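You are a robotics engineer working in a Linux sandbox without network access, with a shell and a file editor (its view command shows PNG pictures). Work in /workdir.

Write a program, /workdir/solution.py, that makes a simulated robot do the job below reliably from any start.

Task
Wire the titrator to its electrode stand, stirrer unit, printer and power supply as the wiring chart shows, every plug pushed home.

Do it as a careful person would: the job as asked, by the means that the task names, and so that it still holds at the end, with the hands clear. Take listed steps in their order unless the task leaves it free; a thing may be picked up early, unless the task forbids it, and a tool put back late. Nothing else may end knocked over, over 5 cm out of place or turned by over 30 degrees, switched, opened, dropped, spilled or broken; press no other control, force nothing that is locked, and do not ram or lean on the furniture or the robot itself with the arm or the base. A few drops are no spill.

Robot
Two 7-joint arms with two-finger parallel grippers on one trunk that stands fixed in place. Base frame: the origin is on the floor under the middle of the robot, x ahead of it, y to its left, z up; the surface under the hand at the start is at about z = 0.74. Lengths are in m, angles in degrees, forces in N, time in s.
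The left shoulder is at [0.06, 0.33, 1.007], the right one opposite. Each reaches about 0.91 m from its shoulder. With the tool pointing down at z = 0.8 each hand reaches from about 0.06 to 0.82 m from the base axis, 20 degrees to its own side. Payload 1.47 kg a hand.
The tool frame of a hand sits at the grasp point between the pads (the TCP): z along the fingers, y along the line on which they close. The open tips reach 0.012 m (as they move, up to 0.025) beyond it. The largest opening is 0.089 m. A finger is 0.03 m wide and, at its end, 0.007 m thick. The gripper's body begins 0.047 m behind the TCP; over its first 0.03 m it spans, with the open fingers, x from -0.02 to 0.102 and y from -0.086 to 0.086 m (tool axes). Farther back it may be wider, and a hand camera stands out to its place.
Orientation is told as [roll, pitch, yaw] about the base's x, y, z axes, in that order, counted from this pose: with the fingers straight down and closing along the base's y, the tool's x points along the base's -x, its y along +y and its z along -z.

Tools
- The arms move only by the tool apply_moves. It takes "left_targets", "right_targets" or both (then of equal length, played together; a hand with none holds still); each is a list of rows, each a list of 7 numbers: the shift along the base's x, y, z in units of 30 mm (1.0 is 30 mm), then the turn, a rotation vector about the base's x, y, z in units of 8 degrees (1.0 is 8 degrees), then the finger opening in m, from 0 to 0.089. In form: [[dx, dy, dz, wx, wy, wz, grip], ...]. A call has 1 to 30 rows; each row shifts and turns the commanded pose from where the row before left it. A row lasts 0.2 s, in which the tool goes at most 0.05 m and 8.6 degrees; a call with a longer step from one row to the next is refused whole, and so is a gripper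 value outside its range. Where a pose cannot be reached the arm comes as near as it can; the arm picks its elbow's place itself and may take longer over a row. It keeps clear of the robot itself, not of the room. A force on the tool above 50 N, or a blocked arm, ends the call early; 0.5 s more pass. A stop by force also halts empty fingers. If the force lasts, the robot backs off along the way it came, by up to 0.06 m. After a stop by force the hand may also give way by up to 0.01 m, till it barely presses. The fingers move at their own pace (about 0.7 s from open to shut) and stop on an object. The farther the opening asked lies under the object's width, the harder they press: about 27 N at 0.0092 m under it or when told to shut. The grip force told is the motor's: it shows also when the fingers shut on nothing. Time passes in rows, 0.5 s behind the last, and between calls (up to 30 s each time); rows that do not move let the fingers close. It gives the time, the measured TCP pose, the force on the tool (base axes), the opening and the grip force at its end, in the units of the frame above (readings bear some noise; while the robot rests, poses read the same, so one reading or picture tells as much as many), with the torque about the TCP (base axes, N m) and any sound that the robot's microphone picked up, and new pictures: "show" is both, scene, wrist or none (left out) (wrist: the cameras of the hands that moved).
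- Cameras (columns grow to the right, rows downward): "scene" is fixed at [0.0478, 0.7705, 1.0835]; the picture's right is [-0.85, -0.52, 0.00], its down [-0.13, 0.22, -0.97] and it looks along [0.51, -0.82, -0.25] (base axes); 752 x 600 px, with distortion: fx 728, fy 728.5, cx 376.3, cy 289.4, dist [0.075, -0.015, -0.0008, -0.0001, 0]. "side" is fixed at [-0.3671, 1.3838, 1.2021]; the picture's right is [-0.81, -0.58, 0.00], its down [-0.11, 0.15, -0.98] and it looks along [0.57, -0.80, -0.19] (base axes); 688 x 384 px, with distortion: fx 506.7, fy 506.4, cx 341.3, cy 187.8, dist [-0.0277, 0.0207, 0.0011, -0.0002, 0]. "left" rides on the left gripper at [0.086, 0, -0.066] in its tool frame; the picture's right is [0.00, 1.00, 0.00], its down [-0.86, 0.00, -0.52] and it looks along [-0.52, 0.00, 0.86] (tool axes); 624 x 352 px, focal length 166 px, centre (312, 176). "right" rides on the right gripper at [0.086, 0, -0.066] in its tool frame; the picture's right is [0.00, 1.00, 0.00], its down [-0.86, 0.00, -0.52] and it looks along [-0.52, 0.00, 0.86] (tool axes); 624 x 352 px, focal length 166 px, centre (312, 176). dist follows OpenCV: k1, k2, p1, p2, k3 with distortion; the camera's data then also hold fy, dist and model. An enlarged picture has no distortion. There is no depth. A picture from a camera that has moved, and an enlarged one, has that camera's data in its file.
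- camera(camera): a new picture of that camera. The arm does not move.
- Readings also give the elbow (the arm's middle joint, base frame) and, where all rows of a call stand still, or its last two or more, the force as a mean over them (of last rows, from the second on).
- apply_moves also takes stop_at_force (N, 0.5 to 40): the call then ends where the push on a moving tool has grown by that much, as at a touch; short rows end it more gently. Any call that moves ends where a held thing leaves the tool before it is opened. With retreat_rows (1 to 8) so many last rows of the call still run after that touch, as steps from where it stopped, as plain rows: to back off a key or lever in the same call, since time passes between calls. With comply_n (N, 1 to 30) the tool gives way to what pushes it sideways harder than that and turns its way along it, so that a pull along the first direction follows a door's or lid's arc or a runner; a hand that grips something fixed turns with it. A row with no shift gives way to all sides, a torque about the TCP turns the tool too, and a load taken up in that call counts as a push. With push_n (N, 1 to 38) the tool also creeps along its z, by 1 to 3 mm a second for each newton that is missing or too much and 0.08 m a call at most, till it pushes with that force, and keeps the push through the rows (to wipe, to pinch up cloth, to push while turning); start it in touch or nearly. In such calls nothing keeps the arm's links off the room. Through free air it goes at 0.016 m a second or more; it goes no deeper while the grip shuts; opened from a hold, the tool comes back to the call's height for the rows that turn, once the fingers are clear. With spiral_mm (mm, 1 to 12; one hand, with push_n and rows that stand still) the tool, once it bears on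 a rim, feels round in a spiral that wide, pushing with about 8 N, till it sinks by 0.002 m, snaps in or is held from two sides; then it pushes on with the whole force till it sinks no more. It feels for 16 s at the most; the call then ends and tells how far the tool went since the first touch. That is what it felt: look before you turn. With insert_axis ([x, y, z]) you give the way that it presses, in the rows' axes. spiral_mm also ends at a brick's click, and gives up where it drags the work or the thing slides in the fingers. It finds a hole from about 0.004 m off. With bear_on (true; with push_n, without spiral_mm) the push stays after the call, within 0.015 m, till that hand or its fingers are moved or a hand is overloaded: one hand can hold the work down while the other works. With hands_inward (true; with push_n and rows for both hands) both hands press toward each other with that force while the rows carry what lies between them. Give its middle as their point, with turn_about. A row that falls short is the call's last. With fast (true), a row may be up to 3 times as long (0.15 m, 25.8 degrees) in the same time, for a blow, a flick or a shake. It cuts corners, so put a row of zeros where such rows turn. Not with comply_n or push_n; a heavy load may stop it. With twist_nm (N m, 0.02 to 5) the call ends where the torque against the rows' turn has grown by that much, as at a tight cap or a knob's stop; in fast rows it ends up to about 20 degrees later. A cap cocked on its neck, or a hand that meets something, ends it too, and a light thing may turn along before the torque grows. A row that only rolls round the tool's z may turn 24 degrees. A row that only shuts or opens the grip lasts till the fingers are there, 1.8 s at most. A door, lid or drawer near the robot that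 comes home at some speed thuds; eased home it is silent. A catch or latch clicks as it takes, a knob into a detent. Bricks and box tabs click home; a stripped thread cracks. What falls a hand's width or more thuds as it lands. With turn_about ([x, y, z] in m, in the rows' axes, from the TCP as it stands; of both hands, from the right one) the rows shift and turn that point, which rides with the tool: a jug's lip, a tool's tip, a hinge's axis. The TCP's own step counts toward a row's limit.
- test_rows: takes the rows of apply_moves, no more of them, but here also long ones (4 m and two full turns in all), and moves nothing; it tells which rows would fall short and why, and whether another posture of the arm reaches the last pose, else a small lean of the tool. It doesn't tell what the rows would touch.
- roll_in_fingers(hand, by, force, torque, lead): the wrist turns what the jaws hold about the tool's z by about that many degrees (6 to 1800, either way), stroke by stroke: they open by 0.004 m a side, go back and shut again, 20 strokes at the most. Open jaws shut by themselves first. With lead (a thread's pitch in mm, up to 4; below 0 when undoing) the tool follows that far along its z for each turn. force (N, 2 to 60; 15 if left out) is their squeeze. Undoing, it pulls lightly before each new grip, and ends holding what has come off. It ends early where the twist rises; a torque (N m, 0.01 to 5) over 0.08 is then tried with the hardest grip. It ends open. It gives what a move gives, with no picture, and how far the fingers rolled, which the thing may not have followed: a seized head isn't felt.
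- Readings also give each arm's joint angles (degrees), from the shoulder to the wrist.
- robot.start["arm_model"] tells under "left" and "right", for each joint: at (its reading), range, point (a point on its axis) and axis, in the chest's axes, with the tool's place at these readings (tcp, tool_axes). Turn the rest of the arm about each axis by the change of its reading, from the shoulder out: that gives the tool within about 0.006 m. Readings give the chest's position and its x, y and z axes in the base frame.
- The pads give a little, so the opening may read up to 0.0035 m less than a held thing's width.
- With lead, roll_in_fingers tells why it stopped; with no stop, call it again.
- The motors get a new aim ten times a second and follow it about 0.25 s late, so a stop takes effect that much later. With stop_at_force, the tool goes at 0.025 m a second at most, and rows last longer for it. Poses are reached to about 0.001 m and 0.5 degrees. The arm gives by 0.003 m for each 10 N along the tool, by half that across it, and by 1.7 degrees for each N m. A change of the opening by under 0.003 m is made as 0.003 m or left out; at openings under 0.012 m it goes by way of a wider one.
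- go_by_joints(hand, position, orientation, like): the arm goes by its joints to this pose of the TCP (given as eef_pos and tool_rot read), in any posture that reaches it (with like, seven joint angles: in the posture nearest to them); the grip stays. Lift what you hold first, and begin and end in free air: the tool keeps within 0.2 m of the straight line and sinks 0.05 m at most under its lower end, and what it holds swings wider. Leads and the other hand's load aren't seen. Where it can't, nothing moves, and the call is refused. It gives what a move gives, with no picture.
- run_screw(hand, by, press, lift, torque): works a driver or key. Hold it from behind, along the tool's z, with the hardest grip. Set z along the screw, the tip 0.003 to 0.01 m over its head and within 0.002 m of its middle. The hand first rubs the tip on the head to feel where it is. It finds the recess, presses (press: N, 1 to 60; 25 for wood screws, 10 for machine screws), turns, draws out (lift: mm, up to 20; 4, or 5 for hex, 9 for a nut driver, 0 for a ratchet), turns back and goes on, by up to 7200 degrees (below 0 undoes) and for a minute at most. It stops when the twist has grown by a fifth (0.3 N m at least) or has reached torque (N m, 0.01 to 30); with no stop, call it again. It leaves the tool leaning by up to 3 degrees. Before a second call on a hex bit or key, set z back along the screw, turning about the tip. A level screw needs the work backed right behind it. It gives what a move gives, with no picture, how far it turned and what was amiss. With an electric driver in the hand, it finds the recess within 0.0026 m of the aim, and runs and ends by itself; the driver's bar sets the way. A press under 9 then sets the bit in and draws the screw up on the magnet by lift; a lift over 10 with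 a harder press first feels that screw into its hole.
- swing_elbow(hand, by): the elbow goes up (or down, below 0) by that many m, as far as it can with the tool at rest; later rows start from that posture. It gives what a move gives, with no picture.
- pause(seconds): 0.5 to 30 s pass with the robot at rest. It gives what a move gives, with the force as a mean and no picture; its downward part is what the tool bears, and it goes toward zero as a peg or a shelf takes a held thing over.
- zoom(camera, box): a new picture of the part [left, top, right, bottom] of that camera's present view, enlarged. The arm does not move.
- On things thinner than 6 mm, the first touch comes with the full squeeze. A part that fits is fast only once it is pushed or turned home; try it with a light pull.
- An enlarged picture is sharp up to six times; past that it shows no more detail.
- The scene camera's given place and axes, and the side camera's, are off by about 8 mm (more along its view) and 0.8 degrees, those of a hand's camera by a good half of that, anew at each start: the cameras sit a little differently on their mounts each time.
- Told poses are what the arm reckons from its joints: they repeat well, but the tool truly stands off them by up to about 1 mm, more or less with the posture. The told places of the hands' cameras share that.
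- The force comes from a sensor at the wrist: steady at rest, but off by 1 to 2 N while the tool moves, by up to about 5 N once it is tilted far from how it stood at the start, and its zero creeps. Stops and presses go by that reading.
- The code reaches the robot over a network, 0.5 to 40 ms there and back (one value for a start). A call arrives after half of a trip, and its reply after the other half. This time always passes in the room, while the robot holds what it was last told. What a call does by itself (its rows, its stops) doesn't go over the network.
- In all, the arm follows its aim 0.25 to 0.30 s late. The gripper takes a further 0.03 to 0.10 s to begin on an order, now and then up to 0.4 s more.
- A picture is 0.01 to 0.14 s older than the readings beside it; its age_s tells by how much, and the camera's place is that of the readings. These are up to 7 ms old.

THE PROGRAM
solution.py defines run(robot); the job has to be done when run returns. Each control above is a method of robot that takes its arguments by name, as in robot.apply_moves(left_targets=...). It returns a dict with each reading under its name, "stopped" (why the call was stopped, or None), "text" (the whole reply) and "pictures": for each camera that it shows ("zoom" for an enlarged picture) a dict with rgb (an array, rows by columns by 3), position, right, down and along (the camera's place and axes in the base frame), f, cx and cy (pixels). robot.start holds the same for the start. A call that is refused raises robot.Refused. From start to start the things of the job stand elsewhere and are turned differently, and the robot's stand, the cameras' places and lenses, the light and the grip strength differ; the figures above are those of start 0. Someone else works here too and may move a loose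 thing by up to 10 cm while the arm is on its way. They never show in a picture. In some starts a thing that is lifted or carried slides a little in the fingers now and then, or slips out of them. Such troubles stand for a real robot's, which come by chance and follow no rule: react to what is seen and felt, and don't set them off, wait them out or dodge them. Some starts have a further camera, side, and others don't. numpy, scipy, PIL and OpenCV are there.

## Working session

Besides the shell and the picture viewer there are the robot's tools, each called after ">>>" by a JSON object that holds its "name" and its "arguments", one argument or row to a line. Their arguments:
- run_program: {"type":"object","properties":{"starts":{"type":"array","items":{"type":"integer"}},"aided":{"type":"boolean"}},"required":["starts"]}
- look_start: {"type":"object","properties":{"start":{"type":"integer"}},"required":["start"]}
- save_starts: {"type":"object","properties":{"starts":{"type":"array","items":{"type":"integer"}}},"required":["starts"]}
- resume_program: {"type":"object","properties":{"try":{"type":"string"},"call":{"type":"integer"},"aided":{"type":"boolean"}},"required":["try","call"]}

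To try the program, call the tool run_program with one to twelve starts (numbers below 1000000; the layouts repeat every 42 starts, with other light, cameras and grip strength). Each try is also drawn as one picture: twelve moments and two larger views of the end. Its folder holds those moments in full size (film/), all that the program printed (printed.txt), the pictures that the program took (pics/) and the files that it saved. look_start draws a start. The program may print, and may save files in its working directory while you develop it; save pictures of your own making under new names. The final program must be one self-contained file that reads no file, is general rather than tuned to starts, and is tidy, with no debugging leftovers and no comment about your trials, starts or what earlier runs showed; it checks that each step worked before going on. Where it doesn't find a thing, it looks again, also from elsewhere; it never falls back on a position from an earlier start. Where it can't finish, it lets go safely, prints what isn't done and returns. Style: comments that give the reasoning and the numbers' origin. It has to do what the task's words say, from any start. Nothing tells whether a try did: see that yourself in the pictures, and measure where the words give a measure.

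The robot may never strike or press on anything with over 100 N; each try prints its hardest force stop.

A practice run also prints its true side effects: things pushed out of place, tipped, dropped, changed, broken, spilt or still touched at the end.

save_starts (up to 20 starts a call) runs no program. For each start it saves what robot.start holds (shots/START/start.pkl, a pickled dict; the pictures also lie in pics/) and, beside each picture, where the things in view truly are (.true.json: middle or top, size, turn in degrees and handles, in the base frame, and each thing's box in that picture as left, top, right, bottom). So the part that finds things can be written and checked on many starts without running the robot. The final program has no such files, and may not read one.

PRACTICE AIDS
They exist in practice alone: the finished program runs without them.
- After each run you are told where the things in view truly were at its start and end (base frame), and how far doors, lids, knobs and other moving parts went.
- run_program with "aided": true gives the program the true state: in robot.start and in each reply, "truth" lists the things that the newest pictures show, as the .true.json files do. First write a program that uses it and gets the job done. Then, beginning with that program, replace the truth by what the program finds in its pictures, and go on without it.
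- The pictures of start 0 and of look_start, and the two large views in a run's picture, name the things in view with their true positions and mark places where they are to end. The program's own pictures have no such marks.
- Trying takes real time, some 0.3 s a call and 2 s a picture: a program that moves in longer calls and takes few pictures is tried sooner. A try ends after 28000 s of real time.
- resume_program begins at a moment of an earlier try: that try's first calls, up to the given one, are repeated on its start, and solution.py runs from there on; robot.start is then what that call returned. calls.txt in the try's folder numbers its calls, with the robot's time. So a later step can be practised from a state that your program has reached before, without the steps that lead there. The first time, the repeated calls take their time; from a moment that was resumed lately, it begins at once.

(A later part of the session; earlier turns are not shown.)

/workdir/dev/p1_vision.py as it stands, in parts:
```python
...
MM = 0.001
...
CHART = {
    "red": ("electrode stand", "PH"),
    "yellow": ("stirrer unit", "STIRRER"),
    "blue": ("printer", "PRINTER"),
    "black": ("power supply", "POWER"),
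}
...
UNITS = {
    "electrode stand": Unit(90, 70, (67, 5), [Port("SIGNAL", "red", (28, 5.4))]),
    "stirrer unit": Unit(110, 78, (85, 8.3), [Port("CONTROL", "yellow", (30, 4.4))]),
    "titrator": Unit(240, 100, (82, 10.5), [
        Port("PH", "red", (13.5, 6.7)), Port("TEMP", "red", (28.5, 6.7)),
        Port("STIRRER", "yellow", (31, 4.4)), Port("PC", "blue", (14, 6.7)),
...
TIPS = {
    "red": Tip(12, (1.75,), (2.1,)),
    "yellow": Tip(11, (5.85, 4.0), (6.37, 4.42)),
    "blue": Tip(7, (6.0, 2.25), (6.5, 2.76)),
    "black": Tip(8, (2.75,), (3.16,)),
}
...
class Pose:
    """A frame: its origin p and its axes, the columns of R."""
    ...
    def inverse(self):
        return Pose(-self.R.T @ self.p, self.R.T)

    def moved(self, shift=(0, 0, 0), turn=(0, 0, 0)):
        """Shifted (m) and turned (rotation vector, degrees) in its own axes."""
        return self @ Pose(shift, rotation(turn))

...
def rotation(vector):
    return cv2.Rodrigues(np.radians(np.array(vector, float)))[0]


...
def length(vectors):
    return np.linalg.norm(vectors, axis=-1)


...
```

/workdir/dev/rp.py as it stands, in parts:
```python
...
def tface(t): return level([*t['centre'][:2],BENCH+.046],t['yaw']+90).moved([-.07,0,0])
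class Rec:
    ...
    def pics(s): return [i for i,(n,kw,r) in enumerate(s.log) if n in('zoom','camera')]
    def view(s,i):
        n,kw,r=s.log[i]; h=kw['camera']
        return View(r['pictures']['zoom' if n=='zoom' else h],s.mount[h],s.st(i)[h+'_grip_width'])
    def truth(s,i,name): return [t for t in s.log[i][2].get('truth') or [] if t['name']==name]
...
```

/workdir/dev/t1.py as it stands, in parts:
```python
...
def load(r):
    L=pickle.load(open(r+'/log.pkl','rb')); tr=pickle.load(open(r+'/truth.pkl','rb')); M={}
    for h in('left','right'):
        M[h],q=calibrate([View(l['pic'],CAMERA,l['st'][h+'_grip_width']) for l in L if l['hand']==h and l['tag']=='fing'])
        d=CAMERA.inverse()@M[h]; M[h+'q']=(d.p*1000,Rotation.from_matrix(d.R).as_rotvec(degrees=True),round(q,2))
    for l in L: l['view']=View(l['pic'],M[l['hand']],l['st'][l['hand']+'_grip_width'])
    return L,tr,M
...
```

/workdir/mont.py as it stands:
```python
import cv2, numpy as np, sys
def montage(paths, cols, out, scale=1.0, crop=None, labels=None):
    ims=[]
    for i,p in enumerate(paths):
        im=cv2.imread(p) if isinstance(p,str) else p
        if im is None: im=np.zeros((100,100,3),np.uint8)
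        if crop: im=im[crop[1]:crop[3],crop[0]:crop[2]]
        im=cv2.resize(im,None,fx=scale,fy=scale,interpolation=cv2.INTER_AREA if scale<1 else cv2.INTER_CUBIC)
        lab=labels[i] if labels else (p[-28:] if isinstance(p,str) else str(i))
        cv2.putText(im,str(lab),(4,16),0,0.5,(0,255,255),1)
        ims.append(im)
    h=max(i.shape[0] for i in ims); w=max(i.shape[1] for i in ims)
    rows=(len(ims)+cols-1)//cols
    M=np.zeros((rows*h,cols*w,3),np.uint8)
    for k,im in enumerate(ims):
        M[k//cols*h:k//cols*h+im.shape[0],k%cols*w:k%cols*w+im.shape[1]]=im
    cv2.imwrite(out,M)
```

View /workdir/v/m1.png

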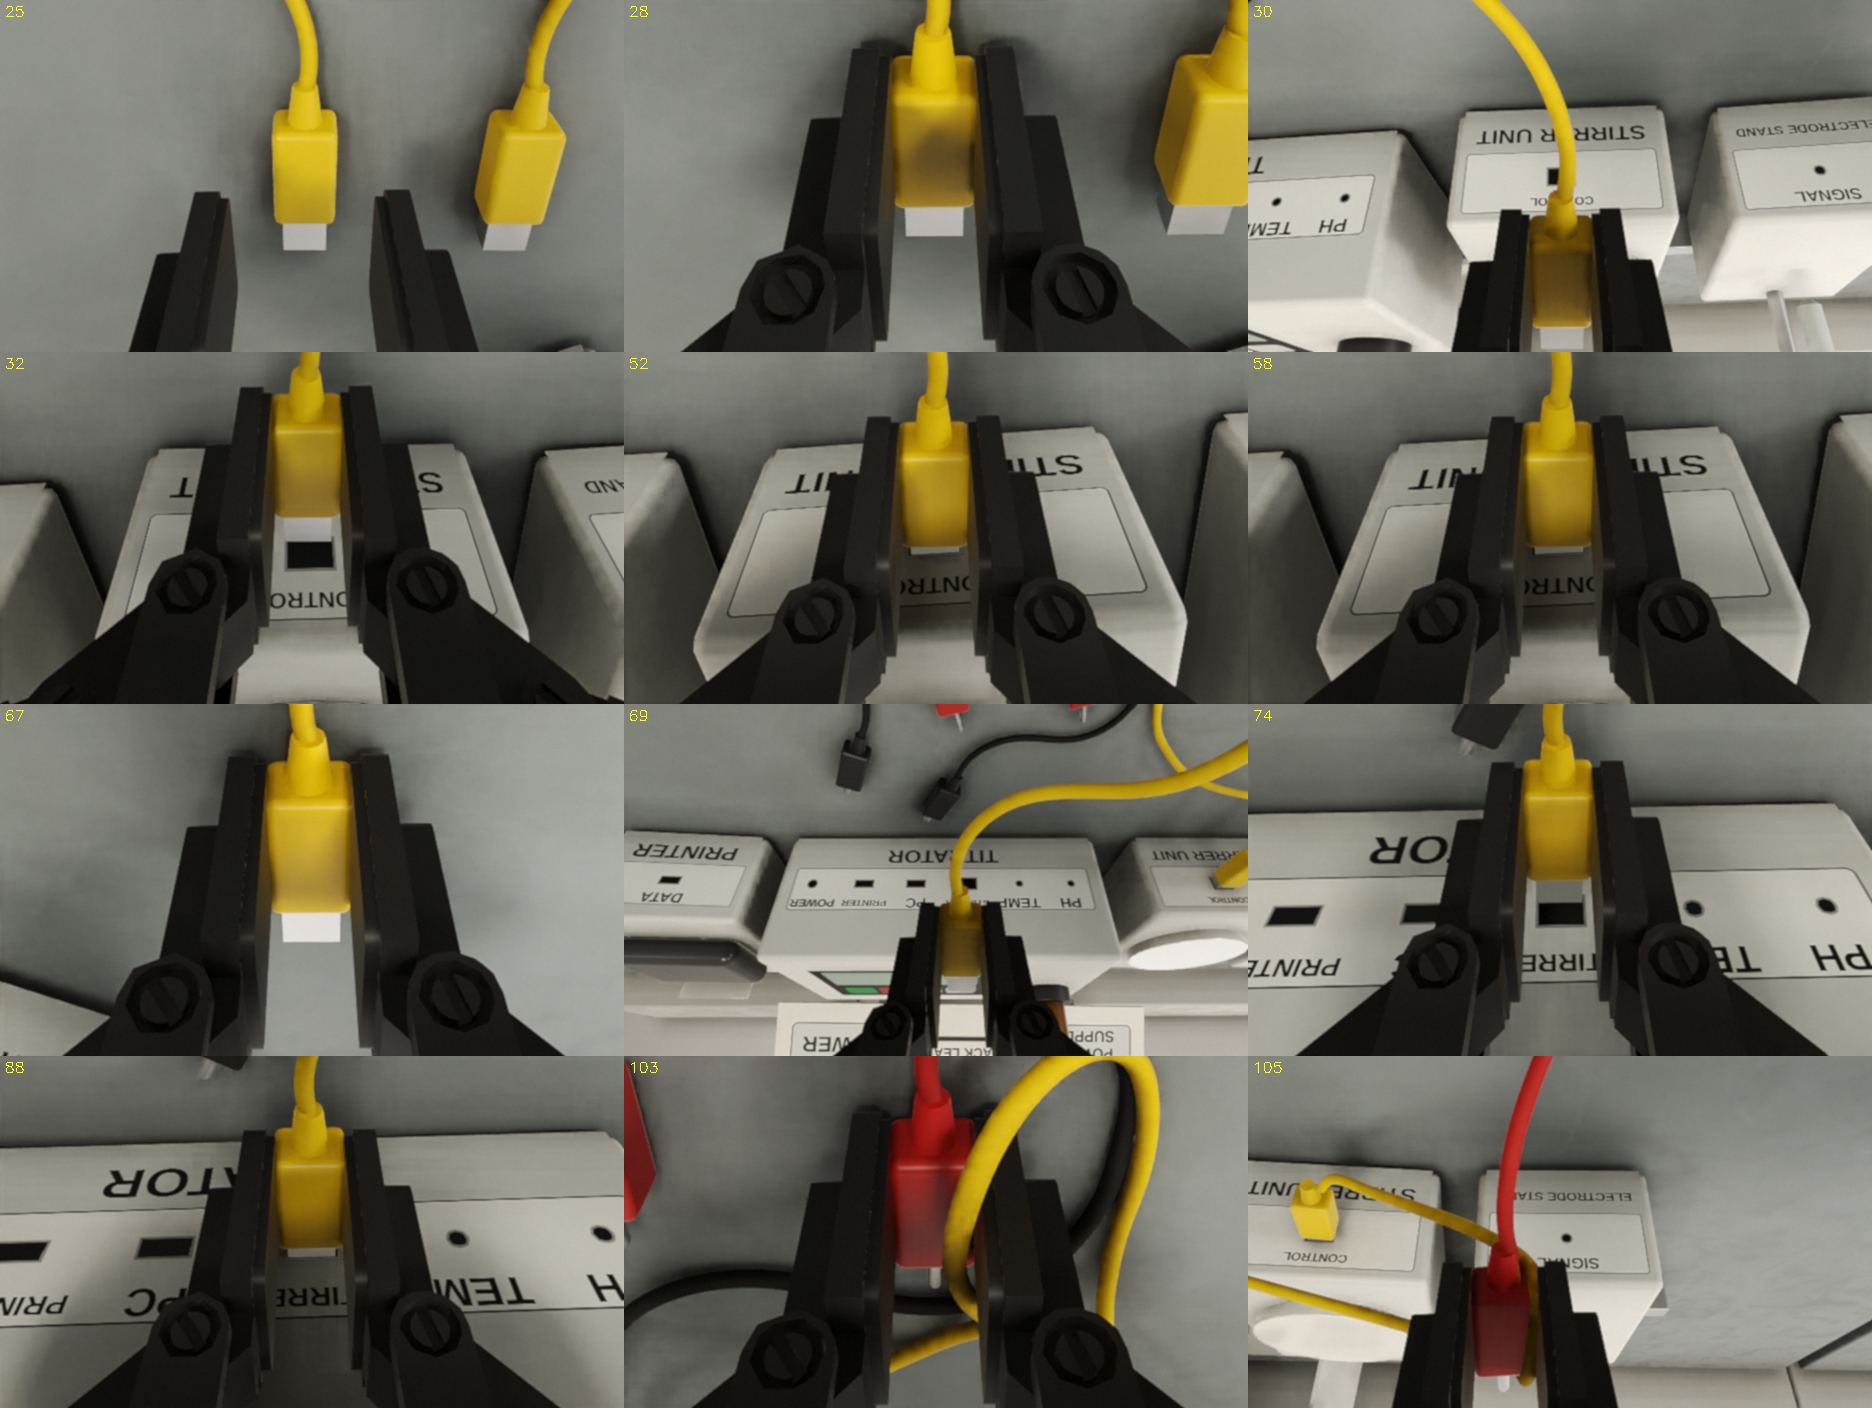

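View /workdir/runs/008_start0/film.png

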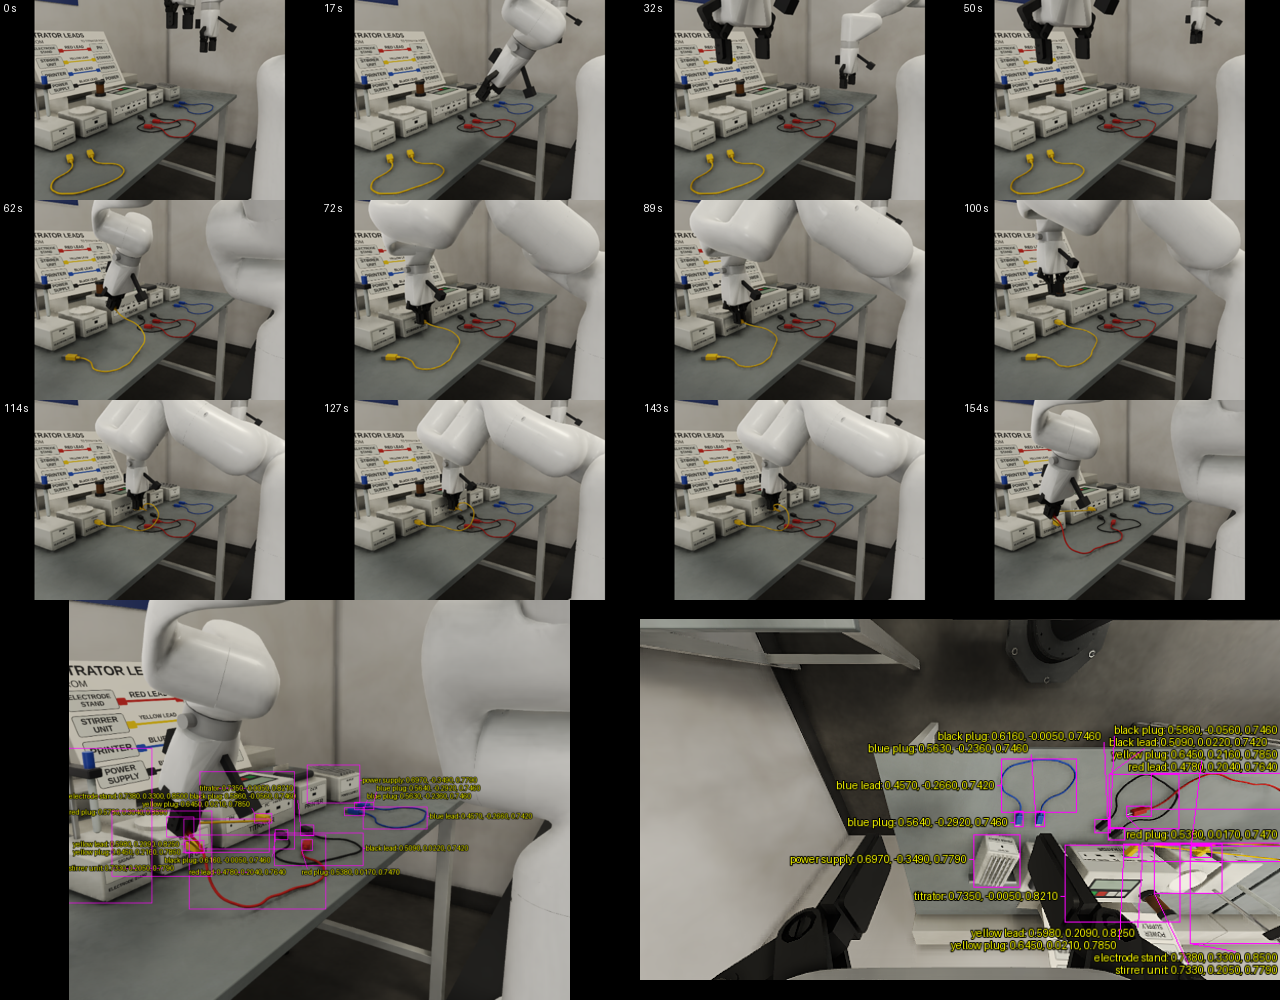

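```bash
cd /workdir && cat runs/008_start10/printed.txt | cut -c1-190 | awk 'NR>3' | grep -v landed | head -150 | sed 's/  */ /g' | awk '/^ \[/{n++; if (n%2==0 && $0 !~ /heard/) next} {print}'
```

```text
[28] yellow stirrer unit [(0.82, '[383. 295.53 746.5 ] [0. 0. 0.]'), (0.82, '[399. 357.53 746.5 ] [0. 0. 0.]')]
[30] hover [-0.77 1.15 0. ] 5.350310474578168 0.8764044943820225
[31] down [ 0.8 -0.5 1.4] [ 0. 0. -0.35] stopped in row 7 (left hand): the force on the tool changed by as much as was asked; the commanded pose now lies on the row's line, as far alo
[33] held 0.0161 [ 6.26 0. -22.3 ] [0. 0. 0.] | [ 9.54 -0.04 -23.99] [0.29 3.09 0.61] 0.71
[35] face 0.7 [508.12 254.04 786. ] [0. 0. 3.] [506.87 254.42 786.93] [-0.02 0. 2.1 ] 0.62
[37] standoff hold [ 11.17 0.13 -25.91] [0.08 0.74 0.32] 0.83 face [506.06 254.74 786. ] [-0. 0. 2.39] 1.0 tip [-10.53 -1.28 -0.1 ] [-0.15 -2.33 -0.52]
[40] standoff hold [ 11.05 0.13 -25.69] [0.18 1.3 0.38] 0.76 face [506.2 254.03 786.24] [0. 0.01 2.45] 1.0 tip [-9.33 1.54 0.5 ] [ 0.26 0.31 -0.08]
 [43] [ 0.36 -0.86 -0.18] [-0.12 0.1 -0.07] F [-0.2 0.01 -0.1 ] [] 
 [45] [ 3.95 -0.79 -0.86] [-0.12 0.1 -0.07] F [-0.01 -0.2 -0.1 ] [] 
 [47] [ 6.54 -1.29 -0.72] [-0.12 0.3 -0.17] F [-2.62 -0.71 0.46] [] 
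 [49] [ 6.54 -1.08 -1.32] [-0.03 0.8 -0.27] F [-9.25 0.03 2.71] [] 
 [51] [ 6.72 -1.19 -1.83] [ 0.08 1.5 -0.07] F [-19.91 0.9 7.66] [] 
 [53] [15.19 -1.29 -3.52] [0.08 1.4 0.03] F [-13.44 0.78 1.81] [] 
 [55] [18.42 1.2 -6.29] [0.38 2.5 0.23] F [-27.32 4.37 6.43] [] 
[56] after hold [ 9.62 0.19 -25.62] [ 0.19 -7.81 -0.32] 0.72 face moved [ 9.8 -0.02 -0.2 ] [ 0. -0.01 -0.91] 1.0 shoulder [-6.14 1.15 -4.27] [ 0.38 -6.63 0.48]
 pull [57] [18.31 1.2 -6.38] [0.38 2.3 0.23] F [-21.54 3.58 2.1 ] [] 
 pull [58] [18.2 1.01 -6.48] [0.38 2.1 0.33] F [-16.79 3.61 -0.31] [] 
 pull [59] [18.2 0.91 -6.58] [0.38 1.9 0.33] F [-14.03 3.41 -1.77] [] 
 pull [60] [18. 0.31 -5.58] [0.28 1.6 0.23] F [-11.39 1.92 -2.04] [] 
 pull [61] [18. -0.09 -4.88] [0.18 1.3 0.23] F [-8.33 1.01 -2.41] [] 
[62] after hold [ 10.56 0.26 -27.1 ] [ -0.48 -12.99 -0.45] 0.66 face moved [10.34 -0.01 -0.21] [ 0. -0.01 -0.96] 1.0 shoulder [-5.88 -0.57 -2.47] [ -0.43 -12.98 0.34]
[66] yellow titrator [(0.84, '[398. 357.88 746.5 ] [ 0. 0. 10.]'), (0.74, '[487. 246.88 746.5 ] [ 0. 0. -20.]')]
[68] hover [-0.34 -0.61 -0.11] -0.853919659318319 0.9111111111111111
[69] down [ 1.16 -0.32 0.5 ] [0.3 0. 0.15] None
[71] held 0.0161 [ 5.84 0. -21. ] [0. 0. 0.] | [ 8.8 -0.07 -23.35] [0.05 0.04 0.18] 0.64
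[73] face 0.76 [500.81 51.27 786. ] [0. 0. 3.] [496.41 51.72 788.27] [-0.08 0.19 2.59] 0.71
[75] standoff hold [ 10.47 0.09 -25.21] [ 0.26 -3.23 0.14] 0.77 face [499.86 51.64 785.09] [-0.01 -0. 2.92] 0.88 tip [-14.44 0.29 3.53] [ 0.17 -3.54 -0.12]
[78] standoff hold [ 10.32 0.13 -25.1 ] [ 0.04 -2.28 0.08] 0.69 face [498.1 51.27 785.92] [-0. -0. 3.15] 0.93 tip [-7.22 0.93 -1.37] [-0.24 1.06 -0.32]
 [82] [ 1.77 0.16 -0.04] [-0.05 -0.08 -0.37] F [ 0.3 -0.12 -0.19] [] 
 [84] [5.67 0.05 0.21] [-0.05 0.02 -0.37] F [-0.51 -0.27 -0.12] [] 
 [86] [ 7.07 0.38 -1.93] [ 0.14 0.52 -0.07] F [-4.53 -0.75 -3.08] [] 
 [88] [ 9.75 0.74 -3.12] [ 0.25 0.82 -0.17] F [-5.57 -0.79 -4.63] [] 
 [90] [12.64 0.68 -2.81] [ 0.25 0.92 -0.27] F [-7.39 -0.99 -4.4 ] [] 
 [92] [14.91 0.36 -2.52] [ 0.46 1.62 -0.37] F [-25.21 2.54 4.8 ] [] 
 [93] [20.46 0.37 -3.4 ] [ 0.36 1.62 -0.37] F [-23.77 1.57 2.46] ['heard: snap'] 
 [94] [26.99 0.52 -3.64] [ 0.46 1.42 -0.47] F [-20.38 0.69 -0.71] [] 
 [96] [37.78 1.74 -3.61] [ 0.37 1.22 -0.57] F [-20.42 2.1 -0.41] [] 
[98] after hold [ 8.46 0.48 -24.34] [-0.51 -5.6 1.08] 0.37 face moved [25.67 2.38 0.58] [0.03 0.03 1.36] 0.3 shoulder [ 0.22 1.29 -4.03] [-0.11 -2.18 -1.03]
 pull [99] [39.96 3.23 -3.42] [ 0.47 1.12 -0.57] F [-23.12 5.34 1.38] [] 
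 pull [100] [39.96 3.23 -3.42] [ 0.46 1.12 -0.47] F [-19.71 4.16 -0.18] [] 
 pull [101] [39.96 3.23 -3.42] [ 0.46 1.12 -0.47] F [-12.71 1.69 -3.11] [] 
 pull [102] [39.86 3.23 -3.52] [ 0.35 1.02 -0.27] F [-7.76 1.03 -5.11] [] 
 pull [103] [39.76 3.24 -3.53] [ 0.25 0.82 -0.27] F [-4.26 -0.15 -6.57] [] 
[104] after hold [ 8.37 0.64 -24.38] [-0.9 -5.39 1.55] 0.29 face moved [25.28 2.23 0.36] [0.01 0.01 1.38] 0.26 shoulder [ 0.19 1.91 -4.18] [-0.71 -2.27 -0.15]
[108] red electrode stand [(0.84, '[444. 155.61 746.5 ] [ 0. 0. -10.]'), (0.75, '[452. 209.61 746.5 ] [ 0. 0. -10.]')]
[110] hover [-0.47 -0.3 -0.2 ] 5.0413025397138425 0.9325842696629213
[111] down [-0.62 0.04 -0.4 ] [0.1 0. 0.06] None
[113] held 0.0161 [ 7.62 -0. -20.1 ] [0. 0. 0.] | [ 9.93 -0.05 -21.91] [0.66 0.32 0.76] 0.68
[115] face 0.5 [476.42 369.08 786. ] [ 0. 0. 12.] [479.34 368.1 783.06] [-0.01 -0.01 20.34] 0.24
[117] standoff hold [ 12.51 0.23 -24.7 ] [ 0.85 -3.96 0.56] 0.81 face [479.34 368.1 783.06] [ 0. 0. 20.34] 0.0 tip [-10.02 0.02 -0.82] [ 0.31 -4.45 -0.28]
[120] standoff hold [ 13.23 0.3 -25.53] [ 1.38 -6.22 0.54] 0.82 face [472.7 366.34 785.83] [ 0. -0. 19.62] 0.25 tip [-1.94 -0.79 -1.6 ] [ 0.66 -2.18 0.64]
 [123] [-0.7 -0.26 -0.53] [-0.17 0.29 -0.09] F [ 0.11 0.29 -0.08] [] 
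 [125] [3.32 0.08 0.83] [-0.17 0.29 -0.09] F [-0.1 0.35 0.1 ] [] 
 [127] [6.96 0.11 0.72] [-0.17 0.29 -0.09] F [-0.13 0.25 0.09] [] 
 [129] [10.37 -0.03 1.19] [-0.17 0.29 -0.09] F [-0.31 0.32 -0.03] [] 
 [131] [14.75 0.05 1.36] [-0.17 0.29 -0.09] F [-0.03 0.22 0. ] [] 
 [133] [21.25 -0. 2.07] [-0.17 0.29 -0.09] F [ 0.3 0.22 -0.06] [] 
 [135] [30.58 -0.18 2.88] [-0.17 0.29 -0.09] F [-0.08 0.12 0.2 ] [] 
 [137] [34.73 -0.39 2.12] [ 0.03 0.99 -0.07] F [-11.43 1.13 2.31] [] 
 [139] [45.65 -0.03 2.71] [ 0.03 1.09 -0.07] F [-8.39 0.79 -0.59] [] 
 [141] [48.32 -0.36 3.5 ] [ 0.13 1.79 -0.05] F [-22.28 2.24 5.08] [] 
[143] after hold [ 10.35 0.13 -23.24] [ 0.67 -4.76 0.3 ] 0.63 face moved [41.92 1.37 -0.13] [ 0.01 -0.01 -5.7 ] 1.0 shoulder [-8.95 -3.1 -1.67] [-0.8 3.75 5.35]
 pull [144] [49.6 -0.27 1.73] [ 0.13 2.09 -0.05] F [-25.31 2.88 4.66] [] 
 pull [145] [49.52 -0.23 1.62] [ 0.13 1.89 -0.05] F [-22.67 1.84 3.31] [] 
 pull [146] [49.7 0.65 1.76] [0.12 1.69 0.04] F [-15.14 2.7 -0.88] [] 
 pull [147] [49.7 0.65 1.76] [0.1 1.59 0.14] F [-12.94 2.95 -1.74] [] 
 pull [148] [49.57 0.58 1.85] [0.02 1.39 0.04] F [-7.9 2.28 -3.42] [] 
[149] after hold [ 10.11 0.1 -23.02] [ 0.92 -4.48 0.21] 0.61 face moved [41.73 0.11 0.14] [ 0.02 -0. -6.09] 1.0 shoulder [-8.88 -0.94 -1.71] [-0.59 3.06 5.82]
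[153] red titrator [(0.84, '[446. 156.12 746.5 ] [ 0. 0. -20.]'), (0.7, '[491. 374.12 746.5 ] [ 0. 0. 30.]')]
[155] hover [ 0.54 -1.22 -0.33] -0.7575941547413728 0.9444444444444444
[156] down [0.11 0.71 0.8 ] [0.1 0. 0.26] None
[158] held 0.0161 [ 6.92 -0. -21.3 ] [0. 0. 0.] | [ 12.09 0.36 -26.81] [ 0.28 -7.08 0.1 ] 0.5
[160] face 0.51 [520.09 56.84 786.28] [ 0.01 0.01 -1.48] [513.94 59.06 789.12] [0.07 0.15 0.46] 0.63
[162] standoff hold [ 12.43 0.28 -27.04] [ 0.38 -6.87 -0.27] 0.61 face [516.43 58.72 785.59] [-0.02 -0.01 -0.72] 0.83 tip [-16.76 -0.28 3.23] [0.13 0.32 0.99]
[165] standoff hold [ 13.5 0.36 -28.34] [-0.19 -9.59 -0.43] 0.7 face [516.47 58.92 785.49] [-0.02 -0.01 -0.78] 0.73 tip [-8.63 0.74 -0.46] [-0.81 -2.73 -0.08]
 [168] [-0.52 -0. 0.57] [ 0.18 0.01 -0.07] F [-0.13 0. 0.18] [] 
 [170] [3.38 0.12 0.93] [ 0.18 0.01 -0.07] F [-0.51 0.1 0.01] [] 
 [172] [ 6.72 -0.15 1.59] [ 0.2 0.11 -0.17] F [-2.38 -0.51 -0.3 ] [] 
 [174] [ 6.98 -0.15 1.84] [ 0.3 0.71 -0.18] F [-12.37 0.85 2.98] [] 
 [176] [ 7.34 -0.35 2.1 ] [ 0.4 1.21 -0.18] F [-20.5 1.61 4.85] [] 
 [178] [ 9.12 -0.65 0.58] [ 0.6 1.91 -0.19] F [-29.8 3.06 5.8 ] [] 
[179] after hold [ 10.73 0.26 -26.75] [ -0.3 -12.31 -0. ] 0.45 face moved [-10.06 0.17 0.47] [ 0.03 0.01 -4.01] 0.19 shoulder [-3.81 -0.63 0.83] [ 0.51 -0.74 4.15]
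 pull [180] [ 9.06 -0.55 0.37] [ 0.52 1.71 -0.28] F [-23.46 1.58 3.13] [] 
 pull [181] [ 8.97 -0.55 0.25] [ 0.52 1.51 -0.28] F [-20.43 1. 2.02] [] 
 pull [182] [ 8.89 -0.55 0.13] [ 0.4 1.21 -0.18] F [-16.19 1.11 0.91] [] 
 pull [183] [ 8.81 -0.55 0.02] [ 0.4 1.01 -0.18] F [-12.84 0.43 -0.24] [] 
 pull [184] [ 8.71 -0.55 0. ] [ 0.28 0.81 -0.08] F [-7.63 0.15 -1.69] [] 
[185] after hold [ 9.63 0.19 -25.15] [ 0.16 -6.19 0.02] 0.58 face moved [-2.88 -0. 0.51] [ 0.02 0.01 -0.51] 0.26 shoulder [-6.03 -0.42 0.75] [0.64 4.19 0.78]
[190] blue printer [(0.83, '[ 387. -196.69 746.5 ] [0. 0. 0.]'), (0.75, '[ 384. -141.69 746.5 ] [0. 0. 0.]')]
[192] hover [-0.09 0. -0.55] 2.1938574477371597 0.9111111111111111
[193] down [-0.36 -0.93 -1. ] [-0.3 0.1 0.01] None
[195] held 0.0161 [ 7.39 0. -19.58] [0. 0. 0.] | [ 8.23 0.1 -20.44] [-0.01 0.04 0.26] 0.48
[197] face 0.65 [ 468.88 -155.06 786. ] [0. 0. 3.] [ 468.19 -155.52 787.08] [-0.02 0.06 0.44] 0.82
[199] standoff hold [ 9.49 0.26 -21.73] [-0.79 -0.91 0.38] 0.75 face [ 466.88 -155.46 786.71] [0. 0.01 1.04] 1.0 tip [-9.24 0.66 -0.91] [-0.66 -0.82 -0.46]
[202] standoff hold [ 11.44 0.19 -24.14] [-0.36 -8.95 0.08] 0.75 face [ 466.17 -155.67 787.36] [0. 0.03 0.76] 1.0 tip [-5.7 0.59 -0.47] [ 0.22 -8.21 0.22]
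 [206] [ 1.3 -1.02 -0.78] [ 0.08 -0.05 -0.2 ] F [-0. -0.2 0. ] [] 
 [208] [ 5.04 -1.06 0.52] [ 0.08 -0.05 -0.2 ] F [ 0.11 -0. -0.08] [] 
 [210] [ 7.38 -0.89 0.48] [ 0.08 0.25 -0.21] F [-5.36 -0.53 0.58] [] 
 [212] [ 7.62 -0.4 -0.4 ] [-0.04 0.85 -0.11] F [-13.62 -0.62 2.21] [] 
 [214] [12.45 -0.57 -2.17] [-0.06 0.95 -0.01] F [-9.28 0.4 -3.39] [] 
 [216] [24.08 -0.9 -0.13] [-0.04 0.65 -0.11] F [-4.25 0.33 -4.52] [] 
 [218] [33.72 -1.51 1.59] [-0.02 0.65 -0.21] F [-4.62 0.24 -4.07] [] 
 [220] [43.44 -0.72 2.92] [-0.04 0.65 -0.11] F [-5.03 0.54 -4.03] [] 
 [222] [54.72 -0.75 4.59] [-0.04 0.55 -0.11] F [-4.11 -0.07 -4.09] [] 
 [224] [59.93 -0.21 5.61] [0.03 1.15 0.08] F [-12.71 0.75 -1.5 ] [] 
 [226] [62.53 0.76 5.92] [-0.19 2.15 0.18] F [-30.3 -1.01 3.94] [] 
[227] after hold [ 10.77 0.21 -23.19] [-0.7 -3.88 0.43] 0.51 face moved [53.66 1.33 -1.54] [-0. -0.04 -0.84] 1.0 shoulder [ 0.21 -0.28 -3.73] [-0.52 7.24 1.44]
 pull [228] [62.53 0.76 5.92] [-0.17 1.95 0.08] F [-27.06 -0.76 2.73] [] 
 pull [229] [62.46 0.66 5.7 ] [-0.09 1.65 0.18] F [-22.36 0.48 1.23] [] 
 pull [230] [62.37 0.66 5.59] [0.01 1.35 0.18] F [-17.1 1.61 -0.58] [] 
```

```bash
cd /workdir && cat > dev/t8.py <<'E'
from rp import *
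for run in ('008_start0','008_start10','008_start9'):
    R=Rec(run); print(run)
    for i in R.pics():
        v=R.view(i)
        if v.opening<0.02:
            for c in CHART:
                for t in R.truth(i,c+' plug'):
                    d=v.hand.inverse()(t['centre'])
                    if length(d)<0.035:
                        u=[(n,np.round(tface(x).inverse()(t['centre'])*1e3,1)) for n in UNITS for x in R.truth(i,n) if abs(tface(x).inverse()(t['centre'])[1])<UNITS[n].width*MM/2 and tface(x).inverse()(t['centre'])[0]>-0.06]
                        print(' ',i,c,'in hand',np.round(d*1e3,1),'tilt',t['tilt'],'dyaw %.1f'%(t['yaw']+90-v.hand.heading),'handpitch %.1f'%np.degrees(-np.arcsin(v.hand.R[2,0])),t['foot_top_z'],u)
L=pickle.load(open('runs/006_start0/log.pkl','rb'))
print([t for t in L[-1]['truth'] if t['name'] in('blue plug','printer')])
E
python3 dev/t8.py
```

```text
008_start0
  28 yellow in hand [  6.3   0.5 -20.2] tilt 90 dyaw -0.2 handpitch -0.2 [0.74, 0.753] []
  30 yellow in hand [  6.7  -0.2 -20.8] tilt 115 dyaw -0.9 handpitch -25.0 [0.843, 0.877] []
  32 yellow in hand [  6.2  -0.1 -21.2] tilt 89 dyaw -0.5 handpitch 0.8 [0.782, 0.796] [('stirrer unit', array([-41.2,  -0.8,   3. ]))]
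  35 yellow in hand [  6.8  -0.  -20.8] tilt 87 dyaw -0.4 handpitch 2.7 [0.784, 0.8] [('stirrer unit', array([-40.3,   0.3,   6. ]))]
  52 yellow in hand [  6.4   0.2 -20.2] tilt 86 dyaw 0.4 handpitch 4.4 [0.778, 0.795] [('stirrer unit', array([-18.,   2.,   1.]))]
  58 yellow in hand [  6.2   0.5 -20.9] tilt 87 dyaw 0.2 handpitch 3.2 [0.778, 0.794] [('stirrer unit', array([-18. ,   1.5,   0. ]))]
  67 yellow in hand [  6.4  -0.3 -20.5] tilt 90 dyaw -0.2 handpitch 0.0 [0.74, 0.753] []
  69 yellow in hand [  5.2  -0.7 -21.6] tilt 113 dyaw -0.0 handpitch -24.9 [0.842, 0.875] []
  71 yellow in hand [  4.8   0.2 -22.9] tilt 87 dyaw 0.5 handpitch 0.4 [0.782, 0.798] [('titrator', array([-44.3,  18. ,   4. ]))]
  74 yellow in hand [  5.6   0.2 -22.9] tilt 86 dyaw -0.2 handpitch 1.2 [0.783, 0.799] [('titrator', array([-39.3,  18.1,   5. ]))]
  88 yellow in hand [  5.    0.3 -22.5] tilt 86 dyaw 0.1 handpitch 1.1 [0.778, 0.795] [('titrator', array([-19.3,  18.4,   1. ]))]
  94 yellow in hand [  5.6   0.3 -23.2] tilt 87 dyaw 0.1 handpitch -0.2 [0.778, 0.794] [('titrator', array([-18.3,  18.5,   0. ]))]
  103 red in hand [  5.4  -0.3 -20.7] tilt 88 dyaw 0.1 handpitch -0.3 [0.74, 0.755] []
  105 red in hand [  5.9  -0.4 -21.2] tilt 113 dyaw -2.7 handpitch -25.0 [0.842, 0.876] []
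008_start10
  33 yellow in hand [  7.4   0.4 -22. ] tilt 87 dyaw -0.0 handpitch -0.0 [0.739, 0.755] []
  35 yellow in hand [  7.5  -0.2 -22.5] tilt 112 dyaw 0.0 handpitch -25.4 [0.842, 0.874] []
  37 yellow in hand [  7.8   0.  -21.6] tilt 90 dyaw 0.4 handpitch -3.1 [0.782, 0.795] [('stirrer unit', array([-42.1,  -1.1,   3. ]))]
  40 yellow in hand [  7.3   0.2 -21.5] tilt 88 dyaw 0.0 handpitch -1.0 [0.783, 0.798] [('stirrer unit', array([-41. ,   0.9,   5. ]))]
  56 yellow in hand [  5.6   0.5 -20.7] tilt 91 dyaw -0.4 handpitch 1.2 [0.778, 0.792] [('stirrer unit', array([-27.1,  -2.3,  -1. ]))]
  62 yellow in hand [  5.5   0.2 -21.3] tilt 92 dyaw -0.3 handpitch 0.0 [0.779, 0.794] [('stirrer unit', array([-27.1,  -4.3,   0. ]))]
  71 yellow in hand [  6.6   0.1 -21. ] tilt 90 dyaw 0.2 handpitch 0.0 [0.74, 0.753] [('stirrer unit', array([-32.2, -11.2, -39. ]))]
  73 yellow in hand [  7.    0.1 -21.2] tilt 115 dyaw -1.2 handpitch -25.0 [0.842, 0.876] []
  75 yellow in hand [  6.9  -0.  -21.2] tilt 90 dyaw 0.3 handpitch -0.3 [0.784, 0.798] [('titrator', array([-44.2,  19. ,   5. ]))]
  78 yellow in hand [  7.2   0.4 -21.3] tilt 87 dyaw 0.3 handpitch 3.3 [0.781, 0.797] [('titrator', array([-38.1,  19.7,   3. ]))]
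  98 yellow in hand [  6.    0.9 -21.4] tilt 89 dyaw -0.4 handpitch 3.5 [0.778, 0.792] [('titrator', array([-14.,  18.,  -1.]))]
  104 yellow in hand [  6.3  -0.2 -21. ] tilt 90 dyaw 0.2 handpitch 3.1 [0.779, 0.792] [('titrator', array([-14.,  17.,  -1.]))]
  113 red in hand [  9.    0.7 -20. ] tilt 90 dyaw 0.9 handpitch -0.0 [0.74, 0.753] []
  115 red in hand [  8.6   0.3 -20.6] tilt 115 dyaw -0.2 handpitch -25.1 [0.844, 0.879] []
  117 red in hand [  8.6   0.1 -19.8] tilt 90 dyaw 0.5 handpitch -0.5 [0.778, 0.791] []
  120 red in hand [  8.7   0.  -20. ] tilt 86 dyaw 0.3 handpitch 4.0 [0.78, 0.797] []
  143 red in hand [  8.    0.  -19.6] tilt 84 dyaw 0.1 handpitch 8.5 [0.779, 0.798] [('electrode stand', array([-26.7,  -5.4,   3. ]))]
  149 red in hand [  8.1  -0.  -19.3] tilt 85 dyaw -0.1 handpitch 7.6 [0.78, 0.798] [('electrode stand', array([-26.4,  -6.1,   3. ]))]
  158 red in hand [  7.6   0.5 -20.5] tilt 90 dyaw -0.5 handpitch -0.0 [0.74, 0.753] []
  160 red in hand [  7.8   0.2 -21.4] tilt 115 dyaw -0.2 handpitch -25.2 [0.843, 0.877] []
  162 red in hand [  7.9   0.  -21.5] tilt 83 dyaw 0.5 handpitch 7.2 [0.786, 0.805] [('titrator', array([-49.,  94.,   9.]))]
  165 red in hand [  7.4   0.3 -20.7] tilt 83 dyaw -0.5 handpitch 6.9 [0.782, 0.801] [('titrator', array([-42.,  96.,   6.]))]
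  179 red in hand [  6.1   0.8 -20.1] tilt 81 dyaw -0.5 handpitch 11.5 [0.783, 0.804] [('titrator', array([-27.,  95.,   8.]))]
  185 red in hand [  6.1   0.7 -20.6] tilt 83 dyaw 0.4 handpitch 10.4 [0.783, 0.803] [('titrator', array([-27.,  95.,   7.]))]
  195 blue in hand [  3.6   0.7 -18.8] tilt 90 dyaw 0.8 handpitch 0.1 [0.74, 0.753] []
  197 blue in hand [  4.6  -0.1 -18.6] tilt 116 dyaw 0.1 handpitch -25.2 [0.844, 0.877] []
  199 blue in hand [  3.9   0.5 -19.2] tilt 90 dyaw -0.2 handpitch 0.1 [0.781, 0.795] [('printer', array([-39. ,   0.9,   2. ]))]
  202 blue in hand [  3.7  -0.1 -19. ] tilt 90 dyaw 0.1 handpitch 0.8 [0.782, 0.795] [('printer', array([-38. ,  -0.1,   3. ]))]
  227 blue in hand [  3.8   0.6 -19.4] tilt 79 dyaw 0.1 handpitch 11.1 [0.778, 0.8] [('printer', array([-20.,   0.,   3.]))]
  233 blue in hand [  3.7   0.6 -19.1] tilt 81 dyaw 0.1 handpitch 9.8 [0.778, 0.799] [('printer', array([-20.,   0.,   3.]))]
  242 blue in hand [  3.    0.2 -19.5] tilt 90 dyaw 0.7 handpitch 0.1 [0.74, 0.753] []
  244 blue in hand [  2.5   0.4 -21.1] tilt 114 dyaw -0.3 handpitch -24.8 [0.841, 0.874] []
008_start9
  28 yellow in hand [  6.9   2.  -20.4] tilt 90 dyaw 0.6 handpitch -0.5 [0.74, 0.753] []
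  30 yellow in hand [  5.7   1.8 -21.4] tilt 119 dyaw 0.3 handpitch -25.1 [0.842, 0.879] []
  32 yellow in hand [  6.8   1.6 -22. ] tilt 93 dyaw -0.0 handpitch 0.1 [0.781, 0.797] [('stirrer unit', array([-42.,   0.,   3.]))]
  35 yellow in hand [  5.9   1.8 -21.8] tilt 88 dyaw 0.3 handpitch 5.5 [0.784, 0.799] [('stirrer unit', array([-40.,   1.,   5.]))]
  48 yellow in hand [  5.9   2.2 -21.7] tilt 87 dyaw -0.3 handpitch 7.9 [0.782, 0.798] [('stirrer unit', array([-27.,   2.,   4.]))]
  54 yellow in hand [  6.1   1.3 -21.5] tilt 87 dyaw -0.1 handpitch 6.9 [0.781, 0.797] [('stirrer unit', array([-26.,   1.,   3.]))]
  63 yellow in hand [ 21.    1.4 -20.5] tilt 90 dyaw 0.1 handpitch -0.3 [0.74, 0.753] [('stirrer unit', array([-37.,   5., -39.]))]
  65 yellow in hand [ 20.9   2.3 -20.7] tilt 117 dyaw 0.1 handpitch -25.3 [0.849, 0.885] []
  67 yellow in hand [ 21.1   1.8 -21. ] tilt 89 dyaw 0.1 handpitch 3.1 [0.779, 0.793] [('titrator', array([-28. ,  18.5,   0. ]))]
  70 yellow in hand [ 21.4   1.9 -21.5] tilt 87 dyaw 0.1 handpitch 5.4 [0.782, 0.798] [('titrator', array([-30.2,  20.3,   4. ]))]
  81 yellow in hand [ 19.8   1.6 -19.4] tilt 102 dyaw 0.5 handpitch -0.7 [0.772, 0.796] [('titrator', array([-26.1,  19.7,  -2. ]))]
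  87 yellow in hand [ 19.8   2.  -19.4] tilt 103 dyaw 0.5 handpitch -2.0 [0.776, 0.801] [('titrator', array([-26.1,  19.7,   2. ]))]
  96 red in hand [  7.    1.5 -20.4] tilt 90 dyaw -0.1 handpitch -0.3 [0.74, 0.753] []
  98 red in hand [  4.8   1.7 -21.6] tilt 118 dyaw -0.2 handpitch -24.8 [0.841, 0.878] []Traceback (most recent call last):
  File "/workdir/dev/t8.py", line 14, in <module>
    print([t for t in L[-1]['truth'] if t['name'] in('blue plug','printer')])
                      ~~~~~^^^^^^^^^
KeyError: 'truth'
```

```bash
cd /workdir && rm -f v/m1.png; python3 dev/rp.py 008_start10 "[98,115,117,143,160,165,197,202,227]"
```

```text
(no output)
```

View /workdir/v/m1.png

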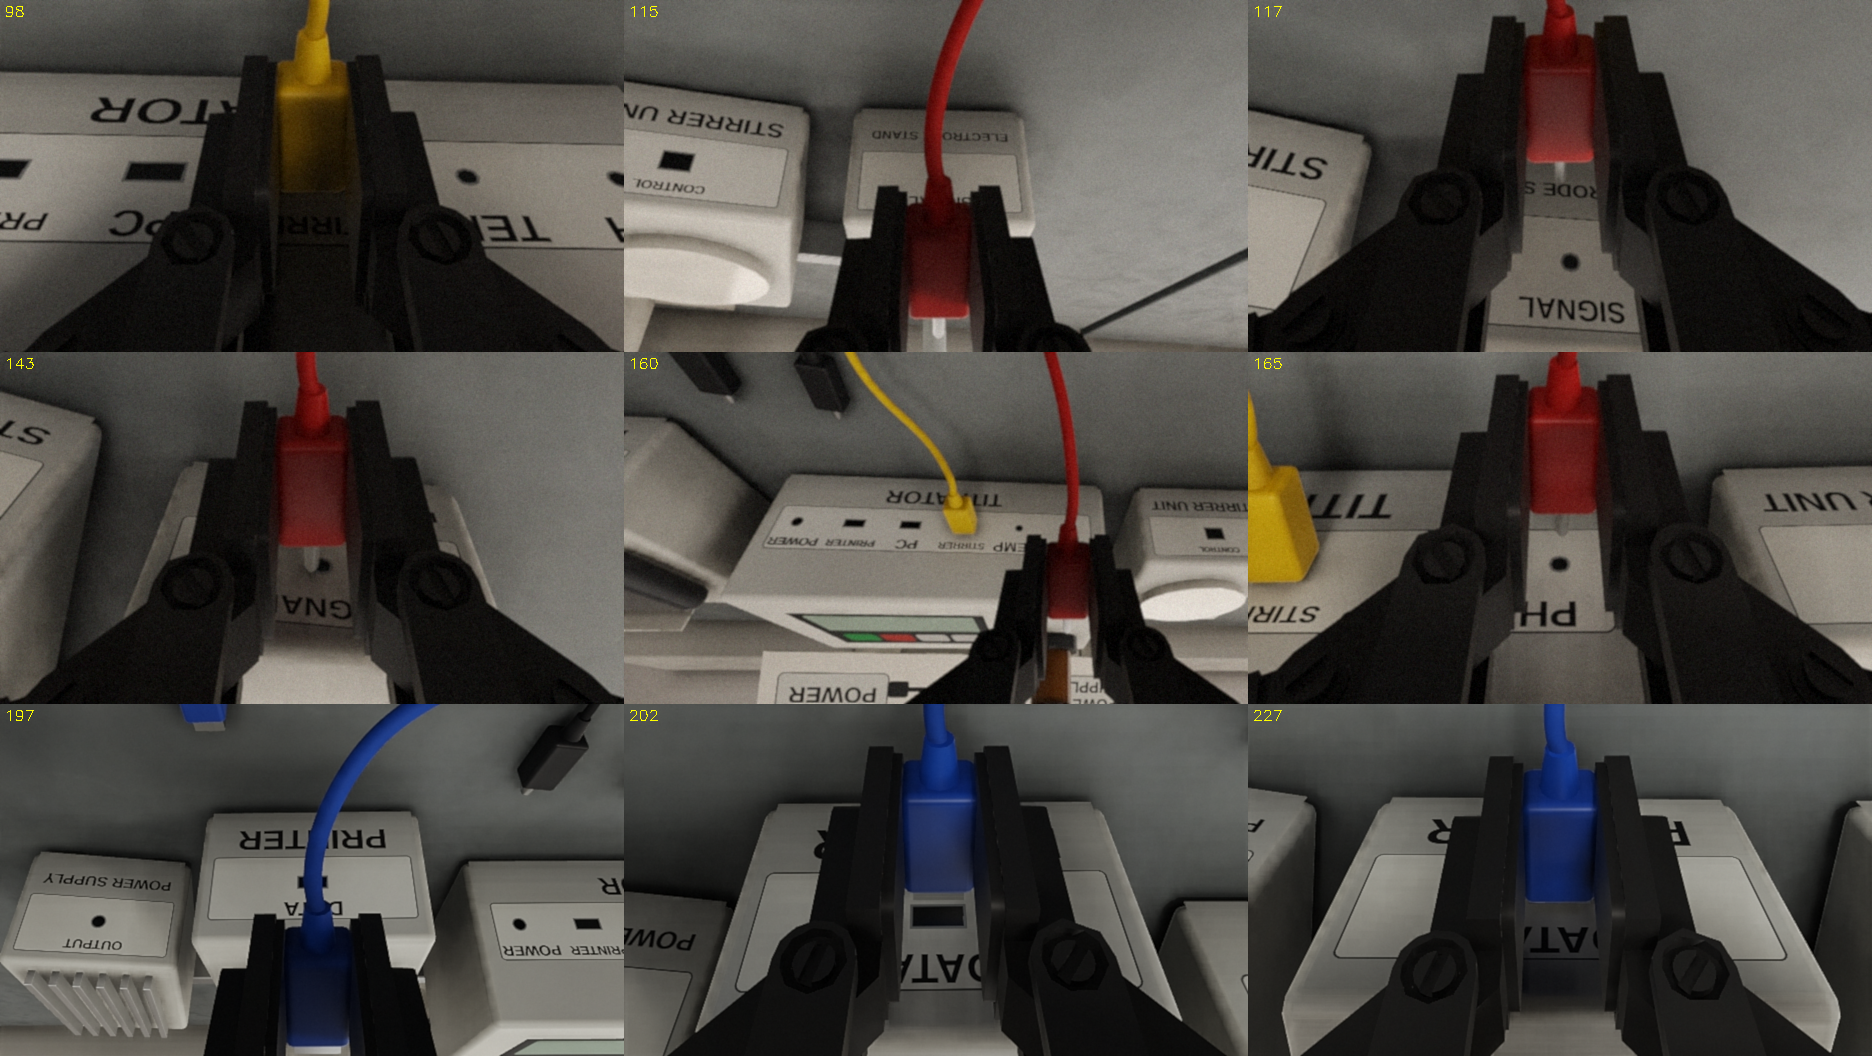

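```bash
cd /workdir
cat > dev/t9.py <<'E'
from rp import *
D=[]
for run in sys.argv[1:]:
    R=Rec(run)
    for i in R.pics():
        v=R.view(i)
        if v.opening<0.02 and v.f>500:
            for c in CHART:
                for t in R.truth(i,c+' plug'):
                    T=Pose(t['centre'],rotation([0,0,t['yaw']+90])@rotation([0,90-t['tilt'],0])).moved([(12-TIPS[c].length)/2*MM,0,0])
                    h=v.hand.inverse()@T
                    if length(h.p)<0.035: D.append((run,i,c,v,h,t['foot_top_z'][0]<0.742))
pickle.dump(D,open('dev/held.pkl','wb')); print(len(D))
E
python3 dev/t9.py 008_start0 008_start10 008_start9; grep -n "def fit_plug" -A42 dev/p1_vision.py | head -60
```

```text
48
536:def fit_plug(view, colour, place, spread, off_mm, start=None, with_tip=False):
537-    """Fits the pose place(x) of a plug to its outline; gives x and the fit's quality."""
538-    image, metal_image = paint(view, colour), np.log(view.grey + 10)
539-    body, sleeve, metal = PARTS[colour]
540-    # A black plug has no outline against the black fingers.
541-    fingers = view.own_hand() * (colour == "black")
542-    # The rounded edges mirror the bench, so the colour ends this many mm inside the outline.
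543-    sheen = 0.3 if colour == "black" else 0.12
544-
545-    def project(x, points):
546-        return view.project(place(x)(points))
547-
548-    def match(x, reach):
549-        pose = place(x)
550-        from_behind = pose.inverse()(view.camera.p)[0] < BODY[0] * MM
551-        cord = np.vstack([ring(-BODY[0] - SLEEVE[0] + 0.5, SLEEVE[2] - 0.7), ring(-BODY[0] - SLEEVE[0] - 8, 4)])
552-        plan = [(body, [sleeve] if from_behind else [sleeve, metal], image, "rise", 12),
553-                (sleeve, [body, cord], image, "rise", 12)]
554-        if with_tip:
555-            plan.append((metal, [body], metal_image, "step", 0.1))
556-        parts = []
557-        for cloud, others, source, kind, least in plan:
558-            points, pixels, normals = outline_of(view, pose, cloud, 4)
559-            blocked = cv2.dilate(view.covered_by(*map(pose, others)), np.ones((5, 5))) | fingers
560-            free = sample(blocked.astype(np.float32), pixels[None])[0] < 0.5
561-            edges = match_edges(source, points[free], pixels[free], normals[free],
562-                                min(reach, 3) if cloud is metal else reach, kind, least)
563-            parts.append(edges if cloud is metal else edges._replace(offsets=edges.offsets + sheen * scale))
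564-        return joined(parts)
565-
566-    scale = view.pixels_per_mm(place(np.zeros(len(spread))).p)
567-    return fit_edges(project, match, spread, np.geomspace(max(off_mm * scale, 2), 2, 5), start)
568-
569-
570-# A plug seen on the bench. `score` is how well its shape matched; `crossed` is the
571-# share of its body that another lead hides.
572-Lying = namedtuple("Lying", "colour pose score crossed")
573-
574-
575-def bench_map(view, image, corner, shape):
576-    """The image as seen from above, at the height of a lying plug's axis, a pixel a mm."""
577-    xs, ys = np.meshgrid(np.arange(shape[0]), np.arange(shape[1]), indexing="ij")
578-    points = np.stack([corner[0] + xs * MM, corner[1] + ys * MM, np.full(shape, BENCH + BODY[2] * MM)], -1)
```

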